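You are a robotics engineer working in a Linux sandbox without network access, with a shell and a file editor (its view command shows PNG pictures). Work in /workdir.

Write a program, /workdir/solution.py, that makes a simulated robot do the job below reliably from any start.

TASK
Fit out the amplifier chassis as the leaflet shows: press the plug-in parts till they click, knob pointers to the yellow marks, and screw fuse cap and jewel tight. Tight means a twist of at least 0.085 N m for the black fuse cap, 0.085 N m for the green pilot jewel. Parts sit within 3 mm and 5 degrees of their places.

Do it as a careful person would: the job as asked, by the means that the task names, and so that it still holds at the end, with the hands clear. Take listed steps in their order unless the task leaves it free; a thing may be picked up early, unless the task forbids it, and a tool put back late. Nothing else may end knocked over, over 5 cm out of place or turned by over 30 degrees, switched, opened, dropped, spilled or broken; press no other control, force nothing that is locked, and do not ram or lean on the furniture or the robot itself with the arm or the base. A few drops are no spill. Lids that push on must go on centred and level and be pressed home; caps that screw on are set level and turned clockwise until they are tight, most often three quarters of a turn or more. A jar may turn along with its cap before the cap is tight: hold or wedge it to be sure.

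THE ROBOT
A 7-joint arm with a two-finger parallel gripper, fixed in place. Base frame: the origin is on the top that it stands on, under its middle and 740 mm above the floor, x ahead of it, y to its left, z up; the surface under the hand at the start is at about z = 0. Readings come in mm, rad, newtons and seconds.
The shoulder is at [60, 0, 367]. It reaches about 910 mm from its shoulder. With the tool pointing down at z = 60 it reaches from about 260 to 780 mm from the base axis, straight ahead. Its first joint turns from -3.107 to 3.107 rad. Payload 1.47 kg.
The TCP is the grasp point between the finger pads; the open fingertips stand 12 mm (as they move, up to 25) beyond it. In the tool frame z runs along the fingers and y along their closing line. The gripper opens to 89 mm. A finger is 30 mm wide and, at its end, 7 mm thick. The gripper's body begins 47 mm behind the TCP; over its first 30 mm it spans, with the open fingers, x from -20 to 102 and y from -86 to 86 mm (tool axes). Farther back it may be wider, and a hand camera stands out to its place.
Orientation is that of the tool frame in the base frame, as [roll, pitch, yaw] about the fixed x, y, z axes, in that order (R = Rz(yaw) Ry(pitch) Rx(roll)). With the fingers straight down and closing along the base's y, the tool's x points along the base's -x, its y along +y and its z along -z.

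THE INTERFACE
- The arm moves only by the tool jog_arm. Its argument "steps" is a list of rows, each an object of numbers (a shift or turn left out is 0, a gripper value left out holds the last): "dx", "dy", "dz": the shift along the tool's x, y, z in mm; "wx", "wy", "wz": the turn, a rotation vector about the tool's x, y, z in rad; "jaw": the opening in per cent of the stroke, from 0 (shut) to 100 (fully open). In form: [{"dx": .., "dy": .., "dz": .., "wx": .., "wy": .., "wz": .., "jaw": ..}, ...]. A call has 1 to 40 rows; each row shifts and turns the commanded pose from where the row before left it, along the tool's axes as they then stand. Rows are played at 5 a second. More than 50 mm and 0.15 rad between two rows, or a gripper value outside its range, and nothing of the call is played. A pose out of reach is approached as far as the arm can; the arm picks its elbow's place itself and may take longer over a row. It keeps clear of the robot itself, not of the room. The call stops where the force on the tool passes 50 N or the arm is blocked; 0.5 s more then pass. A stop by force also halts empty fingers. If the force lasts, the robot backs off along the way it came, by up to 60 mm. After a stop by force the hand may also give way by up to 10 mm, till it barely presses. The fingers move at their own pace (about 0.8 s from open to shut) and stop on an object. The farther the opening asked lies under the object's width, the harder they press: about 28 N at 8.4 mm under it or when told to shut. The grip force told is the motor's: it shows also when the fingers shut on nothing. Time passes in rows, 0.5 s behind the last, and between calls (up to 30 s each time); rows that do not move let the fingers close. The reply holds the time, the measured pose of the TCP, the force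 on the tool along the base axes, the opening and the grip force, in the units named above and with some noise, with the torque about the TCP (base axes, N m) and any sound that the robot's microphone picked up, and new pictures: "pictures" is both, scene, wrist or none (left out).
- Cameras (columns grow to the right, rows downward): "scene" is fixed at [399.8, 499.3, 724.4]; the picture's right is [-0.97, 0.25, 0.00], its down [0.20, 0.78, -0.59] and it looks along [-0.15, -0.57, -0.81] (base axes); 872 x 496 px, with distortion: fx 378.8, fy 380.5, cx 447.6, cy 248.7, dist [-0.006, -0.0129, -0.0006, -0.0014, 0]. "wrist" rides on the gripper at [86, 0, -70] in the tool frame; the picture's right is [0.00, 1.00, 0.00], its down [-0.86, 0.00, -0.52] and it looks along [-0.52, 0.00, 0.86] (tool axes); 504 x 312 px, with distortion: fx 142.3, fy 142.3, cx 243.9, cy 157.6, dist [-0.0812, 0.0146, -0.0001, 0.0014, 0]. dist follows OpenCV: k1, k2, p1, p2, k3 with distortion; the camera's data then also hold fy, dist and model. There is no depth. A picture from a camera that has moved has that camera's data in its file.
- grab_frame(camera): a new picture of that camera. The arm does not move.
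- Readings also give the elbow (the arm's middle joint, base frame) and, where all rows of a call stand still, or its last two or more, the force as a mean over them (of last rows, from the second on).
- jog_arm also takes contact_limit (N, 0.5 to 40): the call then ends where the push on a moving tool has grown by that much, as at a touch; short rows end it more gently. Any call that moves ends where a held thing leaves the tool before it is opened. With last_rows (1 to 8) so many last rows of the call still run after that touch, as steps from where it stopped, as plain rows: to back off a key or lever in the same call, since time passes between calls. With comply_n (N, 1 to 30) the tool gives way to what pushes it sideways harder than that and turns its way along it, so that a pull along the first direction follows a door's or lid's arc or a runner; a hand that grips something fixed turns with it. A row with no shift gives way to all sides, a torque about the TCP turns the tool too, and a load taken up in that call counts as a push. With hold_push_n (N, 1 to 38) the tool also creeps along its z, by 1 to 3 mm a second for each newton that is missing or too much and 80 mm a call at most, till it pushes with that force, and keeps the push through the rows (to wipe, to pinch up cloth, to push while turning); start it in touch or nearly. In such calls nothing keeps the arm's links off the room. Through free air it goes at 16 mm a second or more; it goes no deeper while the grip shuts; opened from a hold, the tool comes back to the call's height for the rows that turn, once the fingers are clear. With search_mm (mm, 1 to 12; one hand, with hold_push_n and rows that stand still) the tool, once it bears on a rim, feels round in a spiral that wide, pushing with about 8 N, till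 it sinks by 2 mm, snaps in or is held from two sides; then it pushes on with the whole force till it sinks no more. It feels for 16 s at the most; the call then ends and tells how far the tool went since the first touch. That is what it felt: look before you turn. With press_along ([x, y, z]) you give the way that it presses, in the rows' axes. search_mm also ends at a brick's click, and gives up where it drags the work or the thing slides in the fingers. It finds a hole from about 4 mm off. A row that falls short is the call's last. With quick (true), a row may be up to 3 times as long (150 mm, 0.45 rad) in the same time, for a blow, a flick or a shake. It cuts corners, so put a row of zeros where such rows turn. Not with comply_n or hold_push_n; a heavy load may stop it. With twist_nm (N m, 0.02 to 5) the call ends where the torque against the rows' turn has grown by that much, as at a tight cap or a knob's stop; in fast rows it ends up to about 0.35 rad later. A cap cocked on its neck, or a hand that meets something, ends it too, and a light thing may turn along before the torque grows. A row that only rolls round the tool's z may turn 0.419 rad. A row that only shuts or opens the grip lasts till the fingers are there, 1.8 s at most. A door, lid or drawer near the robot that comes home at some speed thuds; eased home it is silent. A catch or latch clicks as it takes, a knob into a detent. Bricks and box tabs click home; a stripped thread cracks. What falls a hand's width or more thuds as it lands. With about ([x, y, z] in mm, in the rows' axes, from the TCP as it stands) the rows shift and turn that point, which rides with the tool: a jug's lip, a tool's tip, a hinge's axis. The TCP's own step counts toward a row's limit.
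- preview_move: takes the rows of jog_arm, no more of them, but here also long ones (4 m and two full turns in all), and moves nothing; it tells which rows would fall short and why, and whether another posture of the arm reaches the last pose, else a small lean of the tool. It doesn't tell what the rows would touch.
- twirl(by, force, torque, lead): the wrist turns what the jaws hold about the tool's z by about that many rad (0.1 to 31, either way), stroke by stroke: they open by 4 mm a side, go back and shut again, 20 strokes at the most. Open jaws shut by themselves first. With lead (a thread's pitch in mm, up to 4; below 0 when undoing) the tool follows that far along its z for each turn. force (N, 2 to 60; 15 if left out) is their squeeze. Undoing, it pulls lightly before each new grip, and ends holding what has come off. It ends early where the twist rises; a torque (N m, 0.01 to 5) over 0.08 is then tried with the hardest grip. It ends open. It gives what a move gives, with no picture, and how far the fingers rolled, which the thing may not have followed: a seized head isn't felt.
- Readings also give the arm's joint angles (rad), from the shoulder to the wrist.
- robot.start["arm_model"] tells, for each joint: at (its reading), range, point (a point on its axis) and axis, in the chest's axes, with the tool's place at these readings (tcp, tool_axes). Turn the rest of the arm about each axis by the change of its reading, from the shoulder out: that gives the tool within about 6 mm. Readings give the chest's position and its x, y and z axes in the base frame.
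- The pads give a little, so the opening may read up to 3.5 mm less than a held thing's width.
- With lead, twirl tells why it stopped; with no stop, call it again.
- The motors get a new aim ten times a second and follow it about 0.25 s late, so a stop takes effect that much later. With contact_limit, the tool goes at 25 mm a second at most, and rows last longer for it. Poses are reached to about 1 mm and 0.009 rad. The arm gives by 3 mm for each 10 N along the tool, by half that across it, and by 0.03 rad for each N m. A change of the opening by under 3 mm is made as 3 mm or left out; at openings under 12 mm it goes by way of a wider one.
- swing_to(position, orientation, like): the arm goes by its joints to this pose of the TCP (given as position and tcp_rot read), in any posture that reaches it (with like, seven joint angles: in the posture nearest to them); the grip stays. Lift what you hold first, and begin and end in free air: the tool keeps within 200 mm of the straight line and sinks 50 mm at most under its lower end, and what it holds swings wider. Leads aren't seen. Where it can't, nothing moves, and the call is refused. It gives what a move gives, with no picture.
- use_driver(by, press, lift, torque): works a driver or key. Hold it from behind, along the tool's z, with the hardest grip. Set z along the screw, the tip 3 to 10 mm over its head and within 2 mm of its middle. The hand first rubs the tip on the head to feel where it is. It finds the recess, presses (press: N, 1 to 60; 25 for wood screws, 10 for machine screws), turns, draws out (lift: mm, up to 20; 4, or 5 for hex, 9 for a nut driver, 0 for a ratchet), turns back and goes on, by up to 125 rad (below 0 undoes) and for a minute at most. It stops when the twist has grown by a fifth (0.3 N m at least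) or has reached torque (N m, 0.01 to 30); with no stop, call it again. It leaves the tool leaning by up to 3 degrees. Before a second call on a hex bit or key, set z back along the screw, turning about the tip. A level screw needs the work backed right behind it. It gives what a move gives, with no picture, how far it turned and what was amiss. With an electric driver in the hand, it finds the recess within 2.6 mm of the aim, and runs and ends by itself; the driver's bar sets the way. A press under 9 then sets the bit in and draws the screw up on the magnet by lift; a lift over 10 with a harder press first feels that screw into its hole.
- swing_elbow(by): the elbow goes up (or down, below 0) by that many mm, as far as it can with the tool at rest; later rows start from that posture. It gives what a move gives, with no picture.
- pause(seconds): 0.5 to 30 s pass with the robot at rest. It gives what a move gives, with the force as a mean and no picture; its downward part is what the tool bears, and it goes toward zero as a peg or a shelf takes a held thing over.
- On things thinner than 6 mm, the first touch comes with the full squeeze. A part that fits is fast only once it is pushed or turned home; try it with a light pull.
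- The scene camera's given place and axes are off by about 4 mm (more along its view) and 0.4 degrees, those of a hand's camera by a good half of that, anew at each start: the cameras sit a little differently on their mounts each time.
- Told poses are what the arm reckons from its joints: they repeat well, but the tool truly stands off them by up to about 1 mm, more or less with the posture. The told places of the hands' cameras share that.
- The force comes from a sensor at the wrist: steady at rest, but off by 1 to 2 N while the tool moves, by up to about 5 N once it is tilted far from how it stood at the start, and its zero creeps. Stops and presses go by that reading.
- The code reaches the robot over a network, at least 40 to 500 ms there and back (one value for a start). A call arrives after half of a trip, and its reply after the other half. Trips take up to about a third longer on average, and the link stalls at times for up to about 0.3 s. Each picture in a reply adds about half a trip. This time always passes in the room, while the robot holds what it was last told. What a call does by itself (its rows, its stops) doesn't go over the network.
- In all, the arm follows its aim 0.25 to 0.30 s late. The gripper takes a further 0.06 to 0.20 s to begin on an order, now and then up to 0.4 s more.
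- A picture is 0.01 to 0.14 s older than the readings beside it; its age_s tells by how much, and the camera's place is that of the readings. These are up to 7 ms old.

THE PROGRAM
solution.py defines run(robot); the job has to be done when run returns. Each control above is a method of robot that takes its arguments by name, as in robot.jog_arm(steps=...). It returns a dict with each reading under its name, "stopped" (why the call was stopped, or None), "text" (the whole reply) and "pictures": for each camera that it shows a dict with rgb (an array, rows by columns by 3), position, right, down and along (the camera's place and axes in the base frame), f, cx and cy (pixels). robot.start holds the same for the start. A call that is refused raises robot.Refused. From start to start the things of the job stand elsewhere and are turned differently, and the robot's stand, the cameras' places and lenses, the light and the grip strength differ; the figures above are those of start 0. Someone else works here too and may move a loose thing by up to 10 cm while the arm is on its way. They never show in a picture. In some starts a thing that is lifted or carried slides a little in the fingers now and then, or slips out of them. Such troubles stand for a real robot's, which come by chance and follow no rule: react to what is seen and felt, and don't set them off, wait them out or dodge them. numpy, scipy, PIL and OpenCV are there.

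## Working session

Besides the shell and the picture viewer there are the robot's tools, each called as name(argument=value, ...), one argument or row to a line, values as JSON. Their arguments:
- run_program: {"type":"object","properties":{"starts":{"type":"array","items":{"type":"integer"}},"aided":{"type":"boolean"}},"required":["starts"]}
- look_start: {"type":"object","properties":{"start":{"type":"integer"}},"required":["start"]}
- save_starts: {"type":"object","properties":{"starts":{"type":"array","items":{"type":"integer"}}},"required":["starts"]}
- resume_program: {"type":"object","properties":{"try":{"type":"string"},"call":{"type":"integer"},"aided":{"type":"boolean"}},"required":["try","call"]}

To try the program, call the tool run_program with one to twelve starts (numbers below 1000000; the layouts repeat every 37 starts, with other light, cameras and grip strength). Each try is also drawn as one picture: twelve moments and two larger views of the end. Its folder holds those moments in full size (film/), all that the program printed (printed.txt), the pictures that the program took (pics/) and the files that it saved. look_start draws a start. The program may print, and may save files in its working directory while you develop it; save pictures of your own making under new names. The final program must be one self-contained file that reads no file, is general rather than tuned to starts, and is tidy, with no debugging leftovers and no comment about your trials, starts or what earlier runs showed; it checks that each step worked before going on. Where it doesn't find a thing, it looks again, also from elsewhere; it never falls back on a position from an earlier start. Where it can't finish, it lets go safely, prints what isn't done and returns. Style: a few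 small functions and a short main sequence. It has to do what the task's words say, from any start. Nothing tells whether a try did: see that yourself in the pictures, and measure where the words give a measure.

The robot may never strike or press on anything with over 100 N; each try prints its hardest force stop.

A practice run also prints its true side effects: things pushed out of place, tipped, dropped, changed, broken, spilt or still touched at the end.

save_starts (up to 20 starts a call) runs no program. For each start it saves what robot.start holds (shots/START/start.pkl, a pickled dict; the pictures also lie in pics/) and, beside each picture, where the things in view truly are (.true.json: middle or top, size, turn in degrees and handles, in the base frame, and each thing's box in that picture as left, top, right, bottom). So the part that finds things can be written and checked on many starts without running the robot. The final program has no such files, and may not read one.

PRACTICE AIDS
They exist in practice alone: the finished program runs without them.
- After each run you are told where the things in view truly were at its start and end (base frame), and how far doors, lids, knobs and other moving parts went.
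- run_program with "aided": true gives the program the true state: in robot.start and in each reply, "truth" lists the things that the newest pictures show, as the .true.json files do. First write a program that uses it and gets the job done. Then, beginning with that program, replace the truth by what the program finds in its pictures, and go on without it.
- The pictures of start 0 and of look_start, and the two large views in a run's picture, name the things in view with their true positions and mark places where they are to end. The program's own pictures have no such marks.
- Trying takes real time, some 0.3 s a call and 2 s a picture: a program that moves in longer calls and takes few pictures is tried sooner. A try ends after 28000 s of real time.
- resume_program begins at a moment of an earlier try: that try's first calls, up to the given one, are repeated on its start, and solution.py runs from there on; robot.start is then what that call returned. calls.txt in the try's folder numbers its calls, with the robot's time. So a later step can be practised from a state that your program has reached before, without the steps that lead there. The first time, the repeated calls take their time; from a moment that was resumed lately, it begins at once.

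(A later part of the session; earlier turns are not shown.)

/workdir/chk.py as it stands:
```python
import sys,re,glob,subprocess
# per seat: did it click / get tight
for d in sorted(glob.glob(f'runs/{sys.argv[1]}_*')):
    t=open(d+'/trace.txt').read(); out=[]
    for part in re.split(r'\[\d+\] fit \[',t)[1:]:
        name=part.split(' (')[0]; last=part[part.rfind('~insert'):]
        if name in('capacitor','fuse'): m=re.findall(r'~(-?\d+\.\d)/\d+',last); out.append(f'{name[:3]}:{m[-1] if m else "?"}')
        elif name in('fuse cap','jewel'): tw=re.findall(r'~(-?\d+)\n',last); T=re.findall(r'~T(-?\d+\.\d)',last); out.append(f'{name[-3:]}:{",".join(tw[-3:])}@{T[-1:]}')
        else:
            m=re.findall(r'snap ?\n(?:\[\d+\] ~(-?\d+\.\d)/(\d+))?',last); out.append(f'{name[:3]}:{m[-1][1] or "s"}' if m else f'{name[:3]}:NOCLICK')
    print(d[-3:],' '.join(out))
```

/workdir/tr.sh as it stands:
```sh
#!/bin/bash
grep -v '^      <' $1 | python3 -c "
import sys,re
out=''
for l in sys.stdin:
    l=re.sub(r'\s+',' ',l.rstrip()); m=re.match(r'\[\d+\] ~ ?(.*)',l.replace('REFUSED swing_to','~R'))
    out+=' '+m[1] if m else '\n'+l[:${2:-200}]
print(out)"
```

run_program(
  starts=[220,209,210,212,213,214,215,216,217,218,219,221],
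  aided=true,
)

```text
start 220: the program ran to its end; ended at 3186 s after 1723 calls; force stops 0; side effects: none; picture: runs/042_start220/film.png
truly, at the start (base frame, mm): amplifier chassis middle [237.0, 71.0, 51.0], turned -86.0 degrees; blue filter capacitor middle [240.0, -234.0, 49.0], turned -169.0 degrees; blue filter capacitor middle [300.0, -363.0, 31.0], turned -51.0 degrees; black-based output valve middle [332.0, -173.0, 53.0], turned -90.0 degrees; black-based output valve middle [332.0, -230.0, 53.0], turned -90.0 degrees; brown-based rectifier valve middle [332.0, -287.0, 56.0], turned -90.0 degrees; preamp valve middle [407.0, 498.0, 11.0], turned -22.0 degrees; screening can middle [440.0, 449.0, 14.0], turned -167.0 degrees; preamp valve middle [268.0, 390.0, 41.0], turned -90.0 degrees; screening can middle [332.0, 390.0, 50.0], turned -90.0 degrees; preamp valve middle [268.0, 333.0, 41.0], turned -90.0 degrees; screening can middle [312.0, 339.0, 32.0], turned 133.0 degrees; cream pointer knob middle [207.0, 447.0, 28.0], turned -55.0 degrees; cream pointer knob middle [70.0, 288.0, 10.0], turned -159.0 degrees; cream pointer knob middle [89.0, 428.0, 10.0], turned -43.0 degrees; cream pointer knob middle [48.0, 382.0, 12.0], turned -125.0 degrees
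truly, at the end (base frame, mm): amplifier chassis middle [237.0, 71.0, 51.0], turned -86.0 degrees; blue filter capacitor middle [238.0, -16.0, 83.0], turned -107.0 degrees; blue filter capacitor middle [233.0, 49.0, 83.0], turned 27.0 degrees; black-based output valve middle [301.0, 78.0, 100.0], turned 109.0 degrees; black-based output valve middle [297.0, 143.0, 100.0], turned -26.0 degrees; brown-based rectifier valve middle [305.0, 12.0, 103.0], turned 109.0 degrees; screening can middle [231.0, 116.0, 84.0], turned -71.0 degrees; screening can middle [224.0, 226.0, 84.0], turned -87.0 degrees; screening can middle [228.0, 171.0, 84.0], turned 134.0 degrees; cream pointer knob middle [161.0, 166.0, 65.0], turned -87.0 degrees; cream pointer knob middle [168.0, 56.0, 66.0], turned -149.0 degrees; cream pointer knob middle [157.0, 221.0, 65.0], turned -87.0 degrees; cream pointer knob middle [164.0, 111.0, 65.0], turned -87.0 degrees; red link plug middle [236.0, -81.0, 66.0], turned -71.0 degrees; black fuse cap middle [176.0, -85.0, 75.0], turned 102.0 degrees; green pilot jewel middle [173.0, -18.0, 72.0], turned 61.0 degrees
Trouble with the knob: the knob's pointer doesn't show.
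Trouble with the knob: the fingers met something at the knob.
Trouble with the knob: the knob's pointer doesn't show.
Trouble with the knob: the knob's pointer doesn't show.
Trouble with the knob: the knob's pointer doesn't show.
Trouble with the knob: the knob's pointer doesn't show.
Trouble with the knob: the knob's pointer doesn't show.
Trouble with the knob: the fingers met something at the knob.
The chassis is fitted out.

start 209: the program ran to its end; ended at 2959 s after 1281 calls; force stops 0; side effects: none; picture: runs/042_start209/film.png
truly, at the start (base frame, mm): amplifier chassis middle [263.0, 127.0, 51.0], turned -94.0 degrees; blue filter capacitor middle [252.0, -176.0, 49.0], turned -39.0 degrees; blue filter capacitor middle [194.0, -310.0, 31.0], turned 42.0 degrees; white cartridge fuse middle [147.0, -123.0, 21.0], turned -90.0 degrees; black-based output valve middle [332.0, -123.0, 53.0], turned -90.0 degrees; black-based output valve middle [332.0, -180.0, 53.0], turned -90.0 degrees; brown-based rectifier valve middle [332.0, -237.0, 56.0], turned -90.0 degrees; preamp valve middle [398.0, 511.0, 11.0], turned 140.0 degrees; screening can middle [371.0, 570.0, 14.0], turned 130.0 degrees; preamp valve middle [268.0, 440.0, 41.0], turned -90.0 degrees; screening can middle [332.0, 440.0, 50.0], turned -90.0 degrees; preamp valve middle [268.0, 383.0, 41.0], turned -90.0 degrees; screening can middle [332.0, 383.0, 50.0], turned -90.0 degrees; cream pointer knob middle [207.0, 497.0, 28.0], turned -55.0 degrees; cream pointer knob middle [207.0, 383.0, 28.0], turned -110.0 degrees; cream pointer knob middle [138.0, 462.0, 28.0], turned -61.0 degrees
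truly, at the end (base frame, mm): amplifier chassis middle [263.0, 127.0, 51.0], turned -94.0 degrees; blue filter capacitor middle [257.0, 105.0, 83.0], turned 29.0 degrees; blue filter capacitor middle [253.0, 40.0, 83.0], turned -14.0 degrees; black-based output valve middle [331.0, 191.0, 100.0], turned 23.0 degrees; black-based output valve middle [327.0, 126.0, 100.0], turned -26.0 degrees; brown-based rectifier valve middle [323.0, 59.0, 103.0], turned -40.0 degrees; screening can middle [263.0, 172.0, 84.0], turned -116.0 degrees; screening can middle [270.0, 282.0, 84.0], turned -147.0 degrees; screening can middle [266.0, 227.0, 84.0], turned -89.0 degrees; cream pointer knob middle [203.0, 286.0, 65.0], turned -95.0 degrees; cream pointer knob middle [196.0, 176.0, 65.0], turned -93.0 degrees; cream pointer knob middle [193.0, 121.0, 65.0], turned -93.0 degrees; cream pointer knob middle [200.0, 231.0, 65.0], turned -94.0 degrees; red link plug middle [242.0, -24.0, 66.0], turned -25.0 degrees; black fuse cap middle [182.0, -21.0, 75.0], turned 8.0 degrees; green pilot jewel middle [188.0, 46.0, 72.0], turned 151.0 degrees
The chassis is fitted out.

start 210: the program ran to its end; ended at 2874 s after 1464 calls; force stops 0; side effects: none; picture: runs/042_start210/film.png
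truly, at the start (base frame, mm): amplifier chassis middle [309.0, 166.0, 51.0], turned -89.0 degrees; blue filter capacitor middle [306.0, -137.0, 49.0], turned -155.0 degrees; blue filter capacitor middle [226.0, -270.0, 31.0], turned -112.0 degrees; white cartridge fuse middle [197.0, -73.0, 21.0], turned -90.0 degrees; black-based output valve middle [382.0, -73.0, 53.0], turned -90.0 degrees; black-based output valve middle [382.0, -130.0, 53.0], turned -90.0 degrees; brown-based rectifier valve middle [280.0, -249.0, 18.0], turned -128.0 degrees; preamp valve middle [432.0, 496.0, 10.0], turned -16.0 degrees; screening can middle [375.0, 547.0, 32.0], turned -50.0 degrees; preamp valve middle [318.0, 490.0, 41.0], turned -90.0 degrees; screening can middle [382.0, 490.0, 50.0], turned -90.0 degrees; preamp valve middle [318.0, 433.0, 41.0], turned -90.0 degrees; screening can middle [382.0, 433.0, 50.0], turned -90.0 degrees; cream pointer knob middle [257.0, 547.0, 28.0], turned -55.0 degrees; cream pointer knob middle [267.0, 422.0, 28.0], turned -74.0 degrees; cream pointer knob middle [197.0, 535.0, 28.0], turned -140.0 degrees
truly, at the end (base frame, mm): amplifier chassis middle [309.0, 166.0, 51.0], turned -89.0 degrees; blue filter capacitor middle [304.0, 144.0, 83.0], turned -91.0 degrees; blue filter capacitor middle [305.0, 80.0, 83.0], turned 91.0 degrees; black-based output valve middle [373.0, 171.0, 100.0], turned -72.0 degrees; black-based output valve middle [371.0, 236.0, 100.0], turned -86.0 degrees; brown-based rectifier valve middle [374.0, 104.0, 103.0], turned -77.0 degrees; screening can middle [302.0, 321.0, 84.0], turned 42.0 degrees; screening can middle [305.0, 211.0, 84.0], turned 178.0 degrees; screening can middle [303.0,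 266.0, 84.0], turned -121.0 degrees; cream pointer knob middle [237.0, 265.0, 65.0], turned -89.0 degrees; cream pointer knob middle [238.0, 210.0, 65.0], turned -91.0 degrees; cream pointer knob middle [235.0, 320.0, 65.0], turned -87.0 degrees; cream pointer knob middle [239.0, 155.0, 65.0], turned -90.0 degrees; red link plug middle [300.0, 14.0, 66.0], turned -86.0 degrees; black fuse cap middle [240.0, 13.0, 75.0], turned -159.0 degrees; green pilot jewel middle [241.0, 80.0, 72.0], turned -24.0 degrees
Trouble with the preamp valve: the hand can't get at the preamp valve.
Trouble with the preamp valve: the hand can't get at the preamp valve.
Trouble with the preamp valve: the hand can't get at the preamp valve.
Trouble with the pilot bulb: the pilot bulb didn't sit right.
The chassis is fitted out.

start 212: the program ran to its end; ended at 2760 s after 1352 calls; force stops 0; side effects: none; picture: runs/042_start212/film.png
truly, at the start (base frame, mm): amplifier chassis middle [270.0, 180.0, 51.0], turned -90.0 degrees; blue filter capacitor middle [333.0, -115.0, 49.0], turned -27.0 degrees; blue filter capacitor middle [274.0, -277.0, 31.0], turned -28.0 degrees; white cartridge fuse middle [197.0, -73.0, 21.0], turned -90.0 degrees; black-based output valve middle [382.0, -73.0, 53.0], turned -90.0 degrees; black-based output valve middle [382.0, -130.0, 53.0], turned -90.0 degrees; brown-based rectifier valve middle [405.0, -259.0, 18.0], turned -132.0 degrees; preamp valve middle [444.0, 514.0, 11.0], turned -123.0 degrees; screening can middle [381.0, 569.0, 32.0], turned -15.0 degrees; preamp valve middle [318.0, 490.0, 41.0], turned -90.0 degrees; screening can middle [367.0, 496.0, 32.0], turned -53.0 degrees; preamp valve middle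 [307.0, 388.0, 11.0], turned -71.0 degrees; screening can middle [382.0, 433.0, 50.0], turned -90.0 degrees; cream pointer knob middle [257.0, 547.0, 28.0], turned -55.0 degrees; cream pointer knob middle [194.0, 409.0, 28.0], turned -58.0 degrees; cream pointer knob middle [134.0, 570.0, 10.0], turned -103.0 degrees
truly, at the end (base frame, mm): amplifier chassis middle [270.0, 180.0, 51.0], turned -90.0 degrees; blue filter capacitor middle [264.0, 158.0, 83.0], turned 36.0 degrees; blue filter capacitor middle [265.0, 93.0, 83.0], turned -69.0 degrees; black-based output valve middle [334.0, 183.0, 100.0], turned -41.0 degrees; black-based output valve middle [334.0, 248.0, 100.0], turned -56.0 degrees; brown-based rectifier valve middle [334.0, 116.0, 103.0], turned -78.0 degrees; screening can middle [267.0, 280.0, 84.0], turned 5.0 degrees; screening can middle [267.0, 225.0, 84.0], turned -4.0 degrees; screening can middle [267.0, 335.0, 84.0], turned -73.0 degrees; cream pointer knob middle [200.0, 225.0, 65.0], turned -91.0 degrees; cream pointer knob middle [200.0, 280.0, 65.0], turned -89.0 degrees; cream pointer knob middle [200.0, 335.0, 65.0], turned -89.0 degrees; cream pointer knob middle [200.0, 170.0, 65.0], turned -92.0 degrees; red link plug middle [258.0, 28.0, 66.0], turned -56.0 degrees; black fuse cap middle [197.0, 28.0, 75.0], turned -122.0 degrees; green pilot jewel middle [200.0, 95.0, 72.0], turned -22.0 degrees
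The chassis is fitted out.

start 213: the program ran to its end; ended at 2503 s after 1242 calls; force stops 0; side effects: none; picture: runs/042_start213/film.png
truly, at the start (base frame, mm): amplifier chassis middle [270.0, 230.0, 51.0], turned -90.0 degrees; blue filter capacitor middle [313.0, 3.0, 49.0], turned 137.0 degrees; blue filter capacitor middle [375.0, -225.0, 31.0], turned 4.0 degrees; white cartridge fuse middle [197.0, -23.0, 21.0], turned -90.0 degrees; black-based output valve middle [382.0, -23.0, 53.0], turned -90.0 degrees; black-based output valve middle [382.0, -80.0, 53.0], turned -90.0 degrees; brown-based rectifier valve middle [302.0, -205.0, 18.0], turned -72.0 degrees; preamp valve middle [334.0, 653.0, 11.0], turned -15.0 degrees; screening can middle [457.0, 641.0, 14.0], turned 105.0 degrees; preamp valve middle [318.0, 540.0, 41.0], turned -90.0 degrees; screening can middle [382.0, 540.0, 50.0], turned -90.0 degrees; preamp valve middle [318.0, 483.0, 41.0], turned -90.0 degrees; screening can middle [364.0, 468.0, 32.0], turned 59.0 degrees; cream pointer knob middle [257.0, 597.0, 28.0], turned -55.0 degrees; cream pointer knob middle [202.0, 478.0, 28.0], turned -134.0 degrees; cream pointer knob middle [145.0, 562.0, 10.0], turned -152.0 degrees
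truly, at the end (base frame, mm): amplifier chassis middle [269.0, 230.0, 51.0], turned -90.0 degrees; blue filter capacitor middle [264.0, 209.0, 83.0], turned -162.0 degrees; blue filter capacitor middle [265.0, 143.0, 83.0], turned -53.0 degrees; black-based output valve middle [333.0, 233.0, 100.0], turned 109.0 degrees; black-based output valve middle [334.0, 298.0, 100.0], turned 18.0 degrees; brown-based rectifier valve middle [333.0, 166.0, 103.0], turned -35.0 degrees; screening can middle [267.0, 330.0, 84.0], turned 0.0 degrees; screening can middle [267.0, 385.0, 84.0], turned -180.0 degrees; screening can middle [267.0, 275.0, 84.0], turned 4.0 degrees; cream pointer knob middle [199.0, 220.0, 65.0], turned -89.0 degrees; cream pointer knob middle [200.0, 385.0, 65.0], turned -92.0 degrees; cream pointer knob middle [200.0, 275.0, 65.0], turned -90.0 degrees; cream pointer knob middle [200.0, 330.0, 65.0], turned -91.0 degrees; red link plug middle [257.0, 78.0, 66.0], turned -26.0 degrees; black fuse cap middle [197.0, 79.0, 75.0], turned 164.0 degrees; green pilot jewel middle [199.0, 146.0, 72.0], turned 169.0 degrees
The chassis is fitted out.

start 214: the program ran to its end; ended at 2395 s after 1251 calls; force stops 0; side effects: none; picture: runs/042_start214/film.png
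truly, at the start (base frame, mm): amplifier chassis middle [275.0, 169.0, 51.0], turned -88.0 degrees; blue filter capacitor middle [332.0, -109.0, 49.0], turned 157.0 degrees; blue filter capacitor middle [340.0, -258.0, 31.0], turned 1.0 degrees; white cartridge fuse middle [197.0, -73.0, 21.0], turned -90.0 degrees; black-based output valve middle [382.0, -73.0, 53.0], turned -90.0 degrees; black-based output valve middle [382.0, -130.0, 53.0], turned -90.0 degrees; brown-based rectifier valve middle [272.0, -246.0, 18.0], turned -48.0 degrees; preamp valve middle [466.0, 560.0, 11.0], turned -107.0 degrees; screening can middle [341.0, 614.0, 14.0], turned 116.0 degrees; preamp valve middle [318.0, 490.0, 41.0], turned -90.0 degrees; screening can middle [382.0, 490.0, 50.0], turned -90.0 degrees; preamp valve middle [318.0, 433.0, 41.0], turned -90.0 degrees; screening can middle [401.0, 431.0, 32.0], turned 96.0 degrees; cream pointer knob middle [257.0, 547.0, 28.0], turned -55.0 degrees; cream pointer knob middle [257.0, 433.0, 28.0], turned -110.0 degrees; cream pointer knob middle [128.0, 506.0, 10.0], turned 170.0 degrees
truly, at the end (base frame, mm): amplifier chassis middle [275.0, 169.0, 51.0], turned -88.0 degrees; blue filter capacitor middle [272.0, 81.0, 83.0], turned 121.0 degrees; blue filter capacitor middle [270.0, 146.0, 83.0], turned -53.0 degrees; black-based output valve middle [339.0, 174.0, 100.0], turned -41.0 degrees; black-based output valve middle [337.0, 239.0, 100.0], turned -71.0 degrees; brown-based rectifier valve middle [341.0, 107.0, 103.0], turned -95.0 degrees; screening can middle [269.0, 269.0, 84.0], turned -57.0 degrees; screening can middle [267.0, 324.0, 84.0], turned -14.0 degrees; screening can middle [270.0, 214.0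, 84.0], turned -78.0 degrees; cream pointer knob middle [203.0, 212.0, 65.0], turned -88.0 degrees; cream pointer knob middle [202.0, 267.0, 65.0], turned -87.0 degrees; cream pointer knob middle [200.0, 322.0, 65.0], turned -89.0 degrees; cream pointer knob middle [205.0, 157.0, 65.0], turned -87.0 degrees; red link plug middle [267.0, 17.0, 66.0], turned -56.0 degrees; black fuse cap middle [207.0, 15.0, 75.0], turned -11.0 degrees; green pilot jewel middle [207.0, 82.0, 72.0], turned -18.0 degrees
The chassis is fitted out.

start 215: the program ran to its end; ended at 2694 s after 1402 calls; force stops 0; side effects: none; picture: runs/042_start215/film.png
truly, at the start (base frame, mm): amplifier chassis middle [318.0, -64.0, 51.0], turned -135.0 degrees; blue filter capacitor middle [171.0, -273.0, 49.0], turned -134.0 degrees; blue filter capacitor middle [143.0, -395.0, 49.0], turned -10.0 degrees; black-based output valve middle [217.0, -318.0, 53.0], turned -134.0 degrees; black-based output valve middle [177.0, -359.0, 53.0], turned -134.0 degrees; brown-based rectifier valve middle [-20.0, -388.0, 18.0], turned 105.0 degrees; preamp valve middle [743.0, 122.0, 11.0], turned 84.0 degrees; screening can middle [614.0, -54.0, 14.0], turned 83.0 degrees; preamp valve middle [571.0, 122.0, 41.0], turned -135.0 degrees; screening can middle [617.0, 76.0, 50.0], turned -135.0 degrees; preamp valve middle [513.0, 36.0, 11.0], turned 124.0 degrees; screening can middle [549.0, -11.0, 24.0], turned -172.0 degrees; cream pointer knob middle [569.0, 205.0, 28.0], turned -100.0 degrees; cream pointer knob middle [515.0, 124.0, 28.0], turned -30.0 degrees; cream pointer knob middle [538.0, 302.0, 10.0], turned -30.0 degrees; cream pointer knob middle [446.0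, 235.0, 10.0], turned 62.0 degrees
truly, at the end (base frame, mm): amplifier chassis middle [318.0, -64.0, 51.0], turned -135.0 degrees; blue filter capacitor middle [298.0, -76.0, 83.0], turned 20.0 degrees; blue filter capacitor middle [253.0, -122.0, 83.0], turned -96.0 degrees; black-based output valve middle [411.0, -61.0, 100.0], turned -116.0 degrees; black-based output valve middle [365.0, -107.0, 100.0], turned -85.0 degrees; brown-based rectifier valve middle [318.0, -154.0, 103.0], turned 40.0 degrees; screening can middle [386.0, 9.0, 84.0], turned 154.0 degrees; screening can middle [425.0, 48.0, 84.0], turned -133.0 degrees; screening can middle [348.0, -30.0, 84.0], turned 48.0 degrees; cream pointer knob middle [339.0, 56.0, 65.0], turned -137.0 degrees; cream pointer knob middle [300.0, 17.0, 65.0], turned -137.0 degrees; cream pointer knob middle [261.0, -22.0, 65.0], turned -135.0 degrees; cream pointer knob middle [378.0, 95.0, 65.0], turned -136.0 degrees; red link plug middle [202.0, -163.0, 66.0], turned -146.0 degrees; black fuse cap middle [160.0, -121.0, 75.0], turned -3.0 degrees; green pilot jewel middle [208.0, -75.0, 72.0], turned -51.0 degrees
Trouble with the preamp valve: the preamp valve has moved.
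The chassis is fitted out.

start 216: the program ran to its end; ended at 3389 s after 1575 calls; force stops 0; side effects: none; picture: runs/042_start216/film.png
truly, at the start (base frame, mm): amplifier chassis middle [255.0, 269.0, 51.0], turned -93.0 degrees; blue filter capacitor middle [318.0, 27.0, 49.0], turned -90.0 degrees; blue filter capacitor middle [268.0, -186.0, 31.0], turned 142.0 degrees; white cartridge fuse middle [197.0, 27.0, 21.0], turned -90.0 degrees; black-based output valve middle [382.0, 27.0, 53.0], turned -90.0 degrees; black-based output valve middle [382.0, -30.0, 53.0], turned -90.0 degrees; brown-based rectifier valve middle [412.0, -177.0, 18.0], turned -148.0 degrees; preamp valve middle [455.0, 621.0, 11.0], turned 174.0 degrees; screening can middle [452.0, 672.0, 14.0], turned 161.0 degrees; preamp valve middle [318.0, 590.0, 41.0], turned -90.0 degrees; screening can middle [382.0, 590.0, 50.0], turned -90.0 degrees; preamp valve middle [318.0, 533.0, 41.0], turned -90.0 degrees; screening can middle [382.0, 533.0, 50.0], turned -90.0 degrees; cream pointer knob middle [257.0, 647.0, 28.0], turned -55.0 degrees; cream pointer knob middle [277.0, 471.0, 10.0], turned -114.0 degrees; cream pointer knob middle [99.0, 608.0, 12.0], turned -100.0 degrees
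truly, at the end (base frame, mm): amplifier chassis middle [255.0, 269.0, 51.0], turned -93.0 degrees; blue filter capacitor middle [249.0, 247.0, 83.0], turned -41.0 degrees; blue filter capacitor middle [245.0, 182.0, 83.0], turned -90.0 degrees; black-based output valve middle [322.0, 334.0, 100.0], turned -56.0 degrees; black-based output valve middle [319.0, 269.0, 100.0], turned 124.0 degrees; brown-based rectifier valve middle [316.0, 202.0, 103.0], turned -31.0 degrees; screening can middle [254.0, 314.0, 84.0], turned 85.0 degrees; screening can middle [256.0, 369.0, 84.0], turned -177.0 degrees; screening can middle [259.0, 424.0, 84.0], turned -96.0 degrees; cream pointer knob middle [189.0, 372.0, 65.0], turned -92.0 degrees; cream pointer knob middle [185.0, 262.0, 65.0], turned -92.0 degrees; cream pointer knob middle [187.0, 317.0, 65.0], turned -92.0 degrees; cream pointer knob middle [192.0, 427.0, 65.0], turned -91.0 degrees; red link plug middle [236.0, 118.0, 67.0], turned 48.0 degrees; black fuse cap middle [176.0, 121.0, 75.0], turned -137.0 degrees; green pilot jewel middle [181.0, 187.0, 72.0], turned -74.0 degrees
Trouble with the knob: the fingers didn't get the knob.
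Trouble with the knob: the arm stopped in row 3: the held thing left the tool; the commanded pose is now the measured one.
Trouble with the knob: there is no free way for the arm.
Trouble with the knob: the knob has moved.
The chassis is fitted out.

start 217: the program ran to its end; ended at 2797 s after 1376 calls; force stops 0; side effects: none; picture: runs/042_start217/film.png
truly, at the start (base frame, mm): amplifier chassis middle [315.0, 65.0, 51.0], turned -88.0 degrees; blue filter capacitor middle [313.0, -219.0, 49.0], turned -6.0 degrees; blue filter capacitor middle [309.0, -283.0, 49.0], turned -80.0 degrees; black-based output valve middle [382.0, -173.0, 53.0], turned -90.0 degrees; black-based output valve middle [382.0, -230.0, 53.0], turned -90.0 degrees; brown-based rectifier valve middle [357.0, -371.0, 18.0], turned 47.0 degrees; preamp valve middle [445.0, 419.0, 11.0], turned 153.0 degrees; screening can middle [456.0, 503.0, 14.0], turned 129.0 degrees; preamp valve middle [318.0, 390.0, 41.0], turned -90.0 degrees; screening can middle [382.0, 390.0, 50.0], turned -90.0 degrees; preamp valve middle [318.0, 333.0, 41.0], turned -90.0 degrees; screening can middle [382.0, 333.0, 50.0], turned -90.0 degrees; cream pointer knob middle [257.0, 447.0, 28.0], turned -55.0 degrees; cream pointer knob middle [259.0, 318.0, 28.0], turned -55.0 degrees; cream pointer knob middle [136.0, 457.0, 10.0], turned 20.0 degrees; cream pointer knob middle [118.0, 376.0, 10.0], turned 86.0 degrees
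truly, at the end (base frame, mm): amplifier chassis middle [315.0, 65.0, 51.0], turned -88.0 degrees; blue filter capacitor middle [311.0, 43.0, 83.0], turned -95.0 degrees; blue filter capacitor middle [313.0, -23.0, 83.0], turned 74.0 degrees; black-based output valve middle [379.0, 70.0, 100.0], turned -38.0 degrees; black-based output valve middle [376.0, 135.0, 100.0], turned -25.0 degrees; brown-based rectifier valve middle [382.0, 3.0, 103.0], turned -95.0 degrees; screening can middle [310.0, 110.0, 84.0], turned -97.0 degrees; screening can middle [306.0, 219.0, 84.0], turned -90.0 degrees; screening can middle [308.0, 164.0, 84.0], turned -139.0 degrees; cream pointer knob middle [243.0, 107.0, 65.0], turned -87.0 degrees; cream pointer knob middle [241.0, 162.0, 65.0], turned -87.0 degrees; cream pointer knob middle [239.0, 217.0, 65.0], turned -87.0 degrees; cream pointer knob middle [246.0, 52.0, 65.0], turned -89.0 degrees; red link plug middle [310.0, -88.0, 66.0], turned -71.0 degrees; black fuse cap middle [250.0, -90.0, 75.0], turned -54.0 degrees; green pilot jewel middle [249.0, -23.0, 72.0], turned 180.0 degrees
Trouble with the knob: the knob has moved.
Trouble with the knob: the arm stopped in row 9: the held thing left the tool; the commanded pose is now the measured one.
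The chassis is fitted out.

start 218: the program ran to its end; ended at 3012 s after 1392 calls; force stops 0; side effects: none; picture: runs/042_start218/film.png
truly, at the start (base frame, mm): amplifier chassis middle [250.0, 224.0, 51.0], turned -86.0 degrees; blue filter capacitor middle [306.0, -25.0, 49.0], turned 51.0 degrees; blue filter capacitor middle [270.0, -218.0, 31.0], turned 108.0 degrees; white cartridge fuse middle [197.0, -23.0, 21.0], turned -90.0 degrees; black-based output valve middle [382.0, -23.0, 53.0], turned -90.0 degrees; black-based output valve middle [382.0, -80.0, 53.0], turned -90.0 degrees; brown-based rectifier valve middle [423.0, -211.0, 18.0], turned -90.0 degrees; preamp valve middle [321.0, 657.0, 11.0], turned -67.0 degrees; screening can middle [450.0, 582.0, 14.0], turned 105.0 degrees; preamp valve middle [318.0, 540.0, 41.0], turned -90.0 degrees; screening can middle [387.0, 531.0, 32.0], turned 49.0 degrees; preamp valve middle [318.0, 483.0, 41.0], turned -90.0 degrees; screening can middle [372.0, 465.0, 32.0], turned 95.0 degrees; cream pointer knob middle [257.0, 597.0, 28.0], turned -55.0 degrees; cream pointer knob middle [231.0, 545.0, 28.0], turned 46.0 degrees; cream pointer knob middle [142.0, 554.0, 10.0], turned -92.0 degrees
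truly, at the end (base frame, mm): amplifier chassis middle [251.0, 224.0, 51.0], turned -86.0 degrees; blue filter capacitor middle [251.0, 136.0, 83.0], turned 72.0 degrees; blue filter capacitor middle [247.0, 201.0, 83.0], turned -173.0 degrees; black-based output valve middle [310.0, 296.0, 100.0], turned -26.0 degrees; black-based output valve middle [314.0, 231.0, 100.0], turned -40.0 degrees; brown-based rectifier valve middle [319.0, 164.0, 103.0], turned -47.0 degrees; screening can middle [241.0, 323.0, 84.0], turned -53.0 degrees; screening can middle [237.0, 378.0, 84.0], turned 8.0 degrees; screening can middle [245.0, 268.0, 84.0], turned -82.0 degrees; cream pointer knob middle [174.0, 319.0, 65.0], turned -84.0 degrees; cream pointer knob middle [178.0, 264.0, 65.0], turned -87.0 degrees; cream pointer knob middle [170.0, 373.0, 65.0], turned -85.0 degrees; cream pointer knob middle [181.0, 209.0, 65.0], turned -85.0 degrees; red link plug middle [249.0, 71.0, 66.0], turned -56.0 degrees; black fuse cap middle [189.0, 67.0, 75.0], turned 101.0 degrees; green pilot jewel middle [186.0, 134.0, 72.0], turned 92.0 degrees
Trouble with the knob: the knob can't be made out.
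The chassis is fitted out.

start 219: the program ran to its end; ended at 2778 s after 1253 calls; force stops 0; side effects: none; picture: runs/042_start219/film.png
truly, at the start (base frame, mm): amplifier chassis middle [270.0, 180.0, 51.0], turned -90.0 degrees; blue filter capacitor middle [403.0, 3.0, 31.0], turned 62.0 degrees; blue filter capacitor middle [274.0, -168.0, 49.0], turned 51.0 degrees; white cartridge fuse middle [197.0, -73.0, 21.0], turned -90.0 degrees; black-based output valve middle [382.0, -73.0, 53.0], turned -90.0 degrees; black-based output valve middle [382.0, -130.0, 53.0], turned -90.0 degrees; brown-based rectifier valve middle [390.0, -274.0, 18.0], turned 95.0 degrees; preamp valve middle [408.0, 613.0, 11.0], turned 0.0 degrees; screening can middle [329.0, 554.0, 32.0], turned -14.0 degrees; preamp valve middle [318.0, 490.0, 41.0], turned -90.0 degrees; screening can middle [382.0, 490.0, 50.0], turned -90.0 degrees; preamp valve middle [331.0, 388.0, 11.0], turned -12.0 degrees; screening can middle [382.0, 433.0, 50.0], turned -90.0 degrees; cream pointer knob middle [257.0, 547.0, 28.0], turned -55.0 degrees; cream pointer knob middle [243.0, 485.0, 28.0], turned -1.0 degrees; cream pointer knob middle [117.0, 440.0, 10.0], turned -80.0 degrees
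truly, at the end (base frame, mm): amplifier chassis middle [270.0, 180.0, 51.0], turned -90.0 degrees; blue filter capacitor middle [264.0, 93.0, 83.0], turned 139.0 degrees; blue filter capacitor middle [265.0, 157.0, 83.0], turned 114.0 degrees; black-based output valve middle [334.0, 183.0, 100.0], turned -41.0 degrees; black-based output valve middle [334.0, 248.0, 100.0], turned -40.0 degrees; brown-based rectifier valve middle [334.0, 116.0, 103.0], turned -85.0 degrees; screening can middle [267.0, 225.0, 84.0], turned 31.0 degrees; screening can middle [267.0, 280.0, 84.0], turned -164.0 degrees; screening can middle [267.0, 335.0, 84.0], turned -32.0 degrees; cream pointer knob middle [200.0, 280.0, 65.0], turned -91.0 degrees; cream pointer knob middle [200.0, 170.0, 65.0], turned -89.0 degrees; cream pointer knob middle [200.0, 225.0, 65.0], turned -89.0 degrees; cream pointer knob middle [200.0, 335.0, 65.0], turned -91.0 degrees; red link plug middle [257.0, 28.0, 66.0], turned -56.0 degrees; black fuse cap middle [197.0, 28.0, 75.0], turned 17.0 degrees; green pilot jewel middle [200.0, 95.0, 72.0], turned -14.0 degrees
The chassis is fitted out.

start 221: the program ran to its end; ended at 2954 s after 1334 calls; force stops 0; side effects: none; picture: runs/042_start221/film.png
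truly, at the start (base frame, mm): amplifier chassis middle [307.0, 77.0, 51.0], turned -95.0 degrees; blue filter capacitor middle [316.0, -197.0, 49.0], turned -97.0 degrees; blue filter capacitor middle [334.0, -314.0, 49.0], turned 152.0 degrees; white cartridge fuse middle [197.0, -173.0, 21.0], turned -90.0 degrees; black-based output valve middle [382.0, -173.0, 53.0], turned -90.0 degrees; black-based output valve middle [382.0, -230.0, 53.0], turned -90.0 degrees; brown-based rectifier valve middle [346.0, -373.0, 18.0], turned -65.0 degrees; preamp valve middle [315.0, 508.0, 10.0], turned -148.0 degrees; screening can middle [358.0, 619.0, 14.0], turned -87.0 degrees; preamp valve middle [318.0, 390.0, 41.0], turned -90.0 degrees; screening can middle [382.0, 390.0, 50.0], turned -90.0 degrees; preamp valve middle [318.0, 333.0, 41.0], turned -90.0 degrees; screening can middle [388.0, 343.0, 32.0], turned 169.0 degrees; cream pointer knob middle [257.0, 447.0, 28.0], turned -55.0 degrees; cream pointer knob middle [257.0, 333.0, 28.0], turned -110.0 degrees; cream pointer knob middle [127.0, 398.0, 10.0], turned -144.0 degrees
truly, at the end (base frame, mm): amplifier chassis middle [307.0, 77.0, 51.0], turned -95.0 degrees; blue filter capacitor middle [300.0, 55.0, 83.0], turned -32.0 degrees; blue filter capacitor middle [295.0, -10.0, 83.0], turned -25.0 degrees; black-based output valve middle [377.0, 139.0, 100.0], turned -40.0 degrees; black-based output valve middle [371.0, 74.0, 100.0], turned -41.0 degrees; brown-based rectifier valve middle [365.0, 7.0, 103.0], turned -95.0 degrees; screening can middle [313.0, 177.0, 84.0], turned 81.0 degrees; screening can middle [317.0, 231.0, 84.0], turned -84.0 degrees; screening can middle [308.0, 122.0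, 84.0], turned 127.0 degrees; cream pointer knob middle [251.0, 237.0, 65.0], turned -94.0 degrees; cream pointer knob middle [241.0, 128.0, 65.0], turned -95.0 degrees; cream pointer knob middle [246.0, 182.0, 65.0], turned -96.0 degrees; cream pointer knob middle [236.0, 73.0, 65.0], turned -96.0 degrees; red link plug middle [282.0, -74.0, 66.0], turned -55.0 degrees; black fuse cap middle [222.0, -68.0, 75.0], turned 8.0 degrees; green pilot jewel middle [230.0, -2.0, 72.0], turned -153.0 degrees
The chassis is fitted out.
```

```bash
cd /workdir && export OMP_NUM_THREADS=1 OPENBLAS_NUM_THREADS=1; ./tr.sh runs/042_start220/trace.txt 170 | awk '/fit \[knob \(-45/{f=1} f' | sed 's/ R\b//g' | cut -c1-260; echo; ./tr.sh runs/042_start210/trace.txt 170 | awk '/fit \[preamp/{f=1} /fit \[screening/{f=0} /fit \[pilot/{f=1} /fit \[jewel/{f=0} f' | sed 's/ R\b//g' | cut -c1-330; python3 chk.py 042 | cut -c1-250
```

```text
[1367] fit [knob (-45, -70)]
[1373] examine <knob [ 49. 382.4 12.8] [0.79, -0.6, -0.16] s0.57 v0.0>
[1373] take <knob [ 49. 382.4 12.8] [0.79, -0.6, -0.16] s0.57 v0.0> (lean 90 w22.5 o40 s-5.0 h21 r2.3) [ 60.6 373.6 30.7] tilt9
[1383] put <knob [ 19.1 476.5 9.5] up s1.00 v0.0> (lean 90 w22.5 o40 s-5.0 h21 r2.3) [ 30.4 483. 33.7] tilt64 T0.0
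[1398] examine <knob [ 24.1 482. 9.5] up s0.62 v0.0>
[1398] take <knob [ 24.1 482. 9.5] up s0.62 v0.0> (lean -0 w22.5 o40 s0.0 h6 r1.4) [ 24.1 482. 31. ] tilt0 insert ptr178.2 sh0.0 T14.6 search 3 [ 1. -0.5 -12.8] align sh0.4 stroke0.70 tilt0 ptr-169.5 F3 ptr-127.7 F4 ptr-84.9 F1 ptr-44.4 F3 ptr-2.6 ptr-1.4 F3 p
[1488] fit [knob (10, -70)]
[1495] examine <knob [ 72.7 287. 9.5] [0.0, 0.0, -1.0] s0.57 v0.0>
[1495] take <knob [ 72.7 287. 9.5] [0.0, 0.0, -1.0] s0.57 v0.0> (lean 165 w28.0 o40 s5.0 h10 r2.0) [ 65.2 295.6 33.4] tilt15
[1505] put <knob [ 19.1 476.5 12.8] [-0.86, -0.49, -0.16] s1.00 v0.0> (lean 165 w28.0 o40 s5.0 h10 r2.0) [ 38. 487.4 27.8] tilt66 T-2.4
[1518] examine <knob [ 20.7 477.8 12.8] [-0.86, -0.48, -0.16] s0.55 v0.0>
[1518] take <knob [ 20.7 477.8 12.8] [-0.86, -0.48, -0.16] s0.55 v0.0> (lean -40 w23.2 o40 s-2.5 h4 r1.9) [ 6.7 470. 29. ] tilt59
[1529] put <knob [ 19.1 476.5 9.5] up s1.00 v0.0> (lean -40 w23.2 o40 s-2.5 h4 r1.9) [ 31.1 483.4 31.3] tilt23 T-2.7
[1542] examine <knob [ 18.6 474.9 9.5] up s0.71 v0.0>
[1542] take <knob [ 18.6 474.9 9.5] up s0.71 v0.0> (lean -14 w22.3 o40 s0.0 h8 r3.2) [ 13.2 472.3 32.2] tilt14 insert ptr-46.2 sh0.0 T14.6 search 3 [ -0.8 -0.2 -11.2] align sh0.0 SHORT
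[1575] !! come_to_turn the fingers met something at the knob align sh0.0 stroke0.20 tilt14 ptr131.4 F1
[1591] !! pointer the knob's pointer doesn't show align sh0.0 stroke0.20 tilt14 ptr122.2 F2 ptr119.1 F1
[1612] !! pointer the knob's pointer doesn't show
[1668] survey [237.594, 70.612, 4.781] [27.0, 316.0, 55.0] 0 align sh0.0 stroke0.20 tilt14 ptr98.4 F3
[1681] !! pointer the knob's pointer doesn't show align sh0.0 stroke0.20 tilt14 ptr88.2 F1
[1696] !! pointer the knob's pointer doesn't show align sh0.0 stroke0.20 tilt14 ptr79.1 F1
[1711] !! pointer the knob's pointer doesn't show align sh0.0 SHORT
[1720] !! come_to_turn the fingers met something at the knob
[1723] end 64 min, cpu 301 s, rss 222 MB

[285] fit [preamp valve (-155, -2)]
[292] examine <preamp valve [318. 433.4 40.5] up s0.67 v0.0>
[292] take <preamp valve [318. 433.4 40.5] up s0.67 v0.0> (lean -0 w21.0 o33 s0.0 h24 r0.7) [318. 433.4 60. ] tilt0 retreat insert sh0.2 T8.4 -0.9/3 -1.0/5 -0.9/9 -1.1/10 snap -3.8/8 press T0.8 0.6/3
[325] fit [preamp valve (-100, -2)]
[331] examine <preamp valve [317.9 490.1 40.5] up s0.75 v0.0>
[331] take <preamp valve [317.9 490.1 40.5] up s0.75 v0.0> (lean -0 w21.0 o33 s0.0 h24 r0.7) [317.9 490.1 60. ] tilt0 insert sh0.3 T8.2 -1.2/3 -0.7/6 -0.7/9 -1.1/11 snap -3.7/8 press T0.8 0.6/4
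[362] fit [preamp valve (-45, -2)]
[369] examine <preamp valve [430.4 494.9 10.5] [-0.28, -0.96, 0.0] s0.75 v0.0>
[369] make_room <preamp valve [430.4 494.9 10.5] [-0.28, -0.96, 0.0] s0.75 v0.0>
[376] examine <screening can [381.4 490.7 50. ] up s0.60 v0.0>
[376] take <screening can [381.4 490.7 50. ] up s0.60 v0.0> (lean -15 w28.8 o41 s12.5 h17 r0.3) [379.4 485. 58.5] tilt15
[385] put <screening can [ 429.7 -310.3 32. ] up s1.00 v0.0> (lean -15 w28.8 o41 s12.5 h17 r0.3) [ 429.7 -304.2 40.5] tilt15 T0.2
[401] examine <preamp valve [431.1 495.5 10.5] [-0.26, -0.97, 0.0] s0.71 v0.0>
[401] make_room <preamp valve [431.1 495.5 10.5] [-0.26, -0.97, 0.0] s0.71 v0.0>
[408] examine <screening can [382.3 432.6 50. ] up s0.76 v0.0>
[408] take <screening can [382.3 432.6 50. ] up s0.76 v0.0> (lean 15 w28.8 o41 s-12.5 h17 r0.3) [377.7 428.6 58.5] tilt15
[418] put <screening can [113.7 322. 32. ] up s1.00 v0.0> (lean 15 w28.8 o41 s-12.5 h17 r0.3) [108.4 319. 40.5] tilt15 T0.4
[430] examine <preamp valve [430. 494.1 10.5] [-0.3, -0.95, 0.0] s0.79 v0.0>
[430] make_room <preamp valve [430. 494.1 10.5] [-0.3, -0.95, 0.0] s0.79 v0.0>
[436] examine <screening can [375.5 547.8 32.4] [-0.77, -0.64, 0.0] s0.65 v0.0>
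[436] take <screening can [375.5 547.8 32.4] [-0.77, -0.64, 0.0] s0.65 v0.0> (lean 54 w28.8 o41 s-2.5 h27 r0.6) [368.3 541.7 49.9] tilt36
[445] put <screening can [105.7 641.9 32. ] up s1.00 v0.0> (lean 54 w28.8 o41 s-2.5 h27 r0.6) [120.9 633.2 41.4] tilt54 T-0.6
[459] examine <preamp valve [429.5 494. 10.5] [-0.31, -0.95, 0.0] s0.81 v0.0>
[459] make_room <preamp valve [429.5 494. 10.5] [-0.31, -0.95, 0.0] s0.81 v0.0>
[459] !! make_room the hand can't get at the preamp valve
[466] examine <preamp valve [429.9 494.8 10.5] [-0.27, -0.96, 0.0] s0.78 v0.0>
[466] make_room <preamp valve [429.9 494.8 10.5] [-0.27, -0.96, 0.0] s0.78 v0.0>
[466] !! make_room the hand can't get at the preamp valve
[473] examine <preamp valve [429.7 494.6 10.5] [-0.29, -0.96, 0.0] s0.80 v0.0>
[473] make_room <preamp valve [429.7 494.6 10.5] [-0.29, -0.96, 0.0] s0.80 v0.0>
[473] !! make_room the hand can't get at the preamp valve
[522] survey [307.802, 167.11, 4.737] [1.0, 300.0, 55.0] 13
[529] examine <preamp valve [429.8 495.1 10.5] [-0.3, -0.95, 0.0] s0.70 v0.0>
[529] take <preamp valve [429.8 495.1 10.5] [-0.3, -0.95, 0.0] s0.70 v0.0> (lean 90 w58.6 o73 send h0 r3.0) [433.8 495. 28.4] tilt0
[538] put <preamp valve [285.3 666.7 10.5] [-0.87, 0.5, 0.0] s1.00 v0.0> (lean 90 w58.6 o73 send h0 r3.0) [284.3 662.8 28.4] tilt0 T0.9
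[550] examine <preamp valve [281.9 667.1 10.5] [-0.84, 0.55, 0.0] s0.72 v0.0>
[550] take <preamp valve [281.9 667.1 10.5] [-0.84, 0.55, 0.0] s0.72 v0.0> (lean 130 w21.0 o33 s2.5 h39 r1.6) [287.3 663.5 32.1] tilt40
[560] put <preamp valve [ 330.3 -332.5 10.5] [-0.87, 0.5, 0.0] s1.00 v0.0> (lean 130 w21.0 o33 s2.5 h39 r1.6) [ 335.9 -335.7 32.1] tilt40 T2.5
[573] examine <preamp valve [ 332.6 -333.1 10.5] [-0.86, 0.5, 0.0] s0.53 v0.0>
[573] take <preamp valve [ 332.6 -333.1 10.5] [-0.86, 0.5, 0.0] s0.53 v0.0> (lean -25 w21.0 o33 s-5.0 h20 r0.9) [ 321.3 -326.5 26.1] tilt65
[583] put <preamp valve [ 270.3 -334. 29.5] up s1.00 v0.0> (lean -25 w21.0 o33 s-5.0 h20 r0.9) [ 283.8 -341.8 42.6] tilt25 T0.5
[599] examine <preamp valve [ 269.3 -332.9 29.5] up s0.70 v0.0>
[599] take <preamp valve [ 269.3 -332.9 29.5] up s0.70 v0.0> (lean -0 w21.0 o33 s0.0 h24 r0.7) [ 269.3 -332.9 49. ] tilt0 insert sh0.1 T8.4 -1.4/2 -0.9/6 -0.6/8 -1.2/11 snap -3.7/8 press T0.8 0.6/4
[990] fit [pilot bulb (85, -70)]
[996] examine <pilot bulb [ 196.2 -129. 18. ] up s0.28 v0.0>
[996] take <pilot bulb [ 196.2 -129. 18. ] up s0.28 v0.0> (lean -0 w10.7 o23 s0.0 h16 r3.2) [ 196.2 -129. 46.9] tilt0 insert sh0.0 T1.9 -0.2/6 0.0/7 -0.1/12 -0.1/13 -0.1/19 -0.4/26 press T2.1 2.2/3 1.9/10 1.3/16 1.1/22 0.9/28 0.7/35 0.6/42 0.6/46 pull sh0.0 stroke0.10 tilt0
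[1052] put <pilot bulb [ 429.8 -310. 12. ] up s1.00 v0.0> (lean -0 w10.7 o23 s0.0 h14 r1.4) [ 429.8 -310. 38.9] tilt0 T-0.8
[1058] !! pull the pilot bulb didn't sit right
[1065] examine <pilot bulb [ 429.4 -310.7 12. ] up s0.72 v0.0>
[1065] take <pilot bulb [ 429.4 -310.7 12. ] up s0.72 v0.0> (lean -0 w10.7 o23 s0.0 h14 r2.5) [ 429.4 -310.7 38.9] tilt0 insert sh0.9 T9.4 -0.3/3 -1.8/0 -3.2/-0 -3.3/7 -0.1/14 -0.3/25 press T1.9 1.7/4 1.5/12 1.3/21 1.2/26 snap 0.3/35
209 out:16 out:16 rec:16 cap:0.0 cap:0.3 pre:8 pre:7 pre:7 scr:26 scr:18 scr:33 lin:16 fus:-1.4 cap:9,15,15@['-0.5'] pil:20 wel:11,14,13@['1.0'] kno:26 kno:28 kno:21 kno:31
210 out:12 out:13 rec:16 cap:0.4 cap:0.3 pre:8 pre:8 pre:8 scr:27 scr:33 scr:25 lin:17 fus:0.2 cap:10,14,18@['0.2'] pil:35 wel:12,12,14@['0.6'] kno:28 kno:20 kno:28 kno:36
212 out:12 out:15 rec:15 cap:0.5 cap:0.2 pre:9 pre:10 pre:9 scr:28 scr:33 scr:32 lin:19 fus:-0.4 cap:11,12,19@['0.1'] pil:21 wel:12,13,14@['0.5'] kno:28 kno:34 kno:23 kno:34
213 out:16 out:11 rec:14 cap:0.5 cap:0.5 pre:10 pre:12 pre:10 scr:36 scr:21 scr:25 lin:14 fus:0.0 cap:12,12,14@['0.5'] pil:31 wel:13,13,15@['0.3'] kno:15 kno:21 kno:21 kno:25
214 out:13 out:17 rec:12 cap:0.4 cap:0.5 pre:8 pre:9 pre:12 scr:21 scr:22 scr:22 lin:14 fus:-0.2 cap:11,14,15@['0.2'] pil:34 wel:2,9,38@['0.6'] kno:14 kno:24 kno:27 kno:20
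215 out:13 out:12 rec:12 cap:0.3 cap:0.5 pre:8 pre:8 pre:8 scr:28 scr:21 scr:22 lin:15 fus:0.2 cap:11,12,15@['0.5'] pil:24 wel:11,12,16@['0.5'] kno:20 kno:22 kno:26 kno:18
216 out:14 out:12 rec:11 cap:0.6 cap:0.6 pre:13 pre:11 pre:11 scr:36 scr:16 scr:20 lin:14 fus:-0.1 cap:13,12,13@['0.3'] pil:28 wel:13,12,12@['0.7'] kno:18 kno:28 kno:20 kno:26
217 out:13 out:12 rec:18 cap:0.0 cap:0.1 pre:7 pre:7 pre:7 scr:26 scr:22 scr:19 lin:20 fus:-0.1 cap:12,12,18@['0.0'] pil:19 wel:14,13,13@['0.3'] kno:23 kno:33 kno:14 kno:13
218 out:12 out:14 rec:12 cap:0.3 cap:0.1 pre:12 pre:10 pre:9 scr:33 scr:28 scr:13 lin:10 fus:-0.5 cap:11,13,14@['0.2'] pil:34 wel:13,13,12@['0.2'] kno:27 kno:21 kno:27 kno:32
219 out:12 out:13 rec:12 cap:0.5 cap:0.2 pre:10 pre:10 pre:8 scr:27 scr:28 scr:20 lin:16 fus:-0.3 cap:11,17,12@['0.2'] pil:15 wel:12,12,15@['0.5'] kno:18 kno:26 kno:26 kno:15
220 out:12 out:15 rec:14 cap:0.4 cap:0.2 pre:8 pre:7 pre:7 scr:18 scr:32 scr:19 lin:13 fus:-0.5 cap:13,13,15@['-0.0'] pil:22 wel:11,13,14@['2.2'] kno:20 kno:21 kno:24 kno:NOCLICK
221 out:12 out:12 rec:13 cap:0.1 cap:0.3 pre:12 pre:8 pre:8 scr:24 scr:32 scr:18 lin:11 fus:0.1 cap:8,14,21@['0.1'] pil:7 wel:12,12,13@['0.4'] kno:29 kno:34 kno:27 kno:NOCLICK
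```

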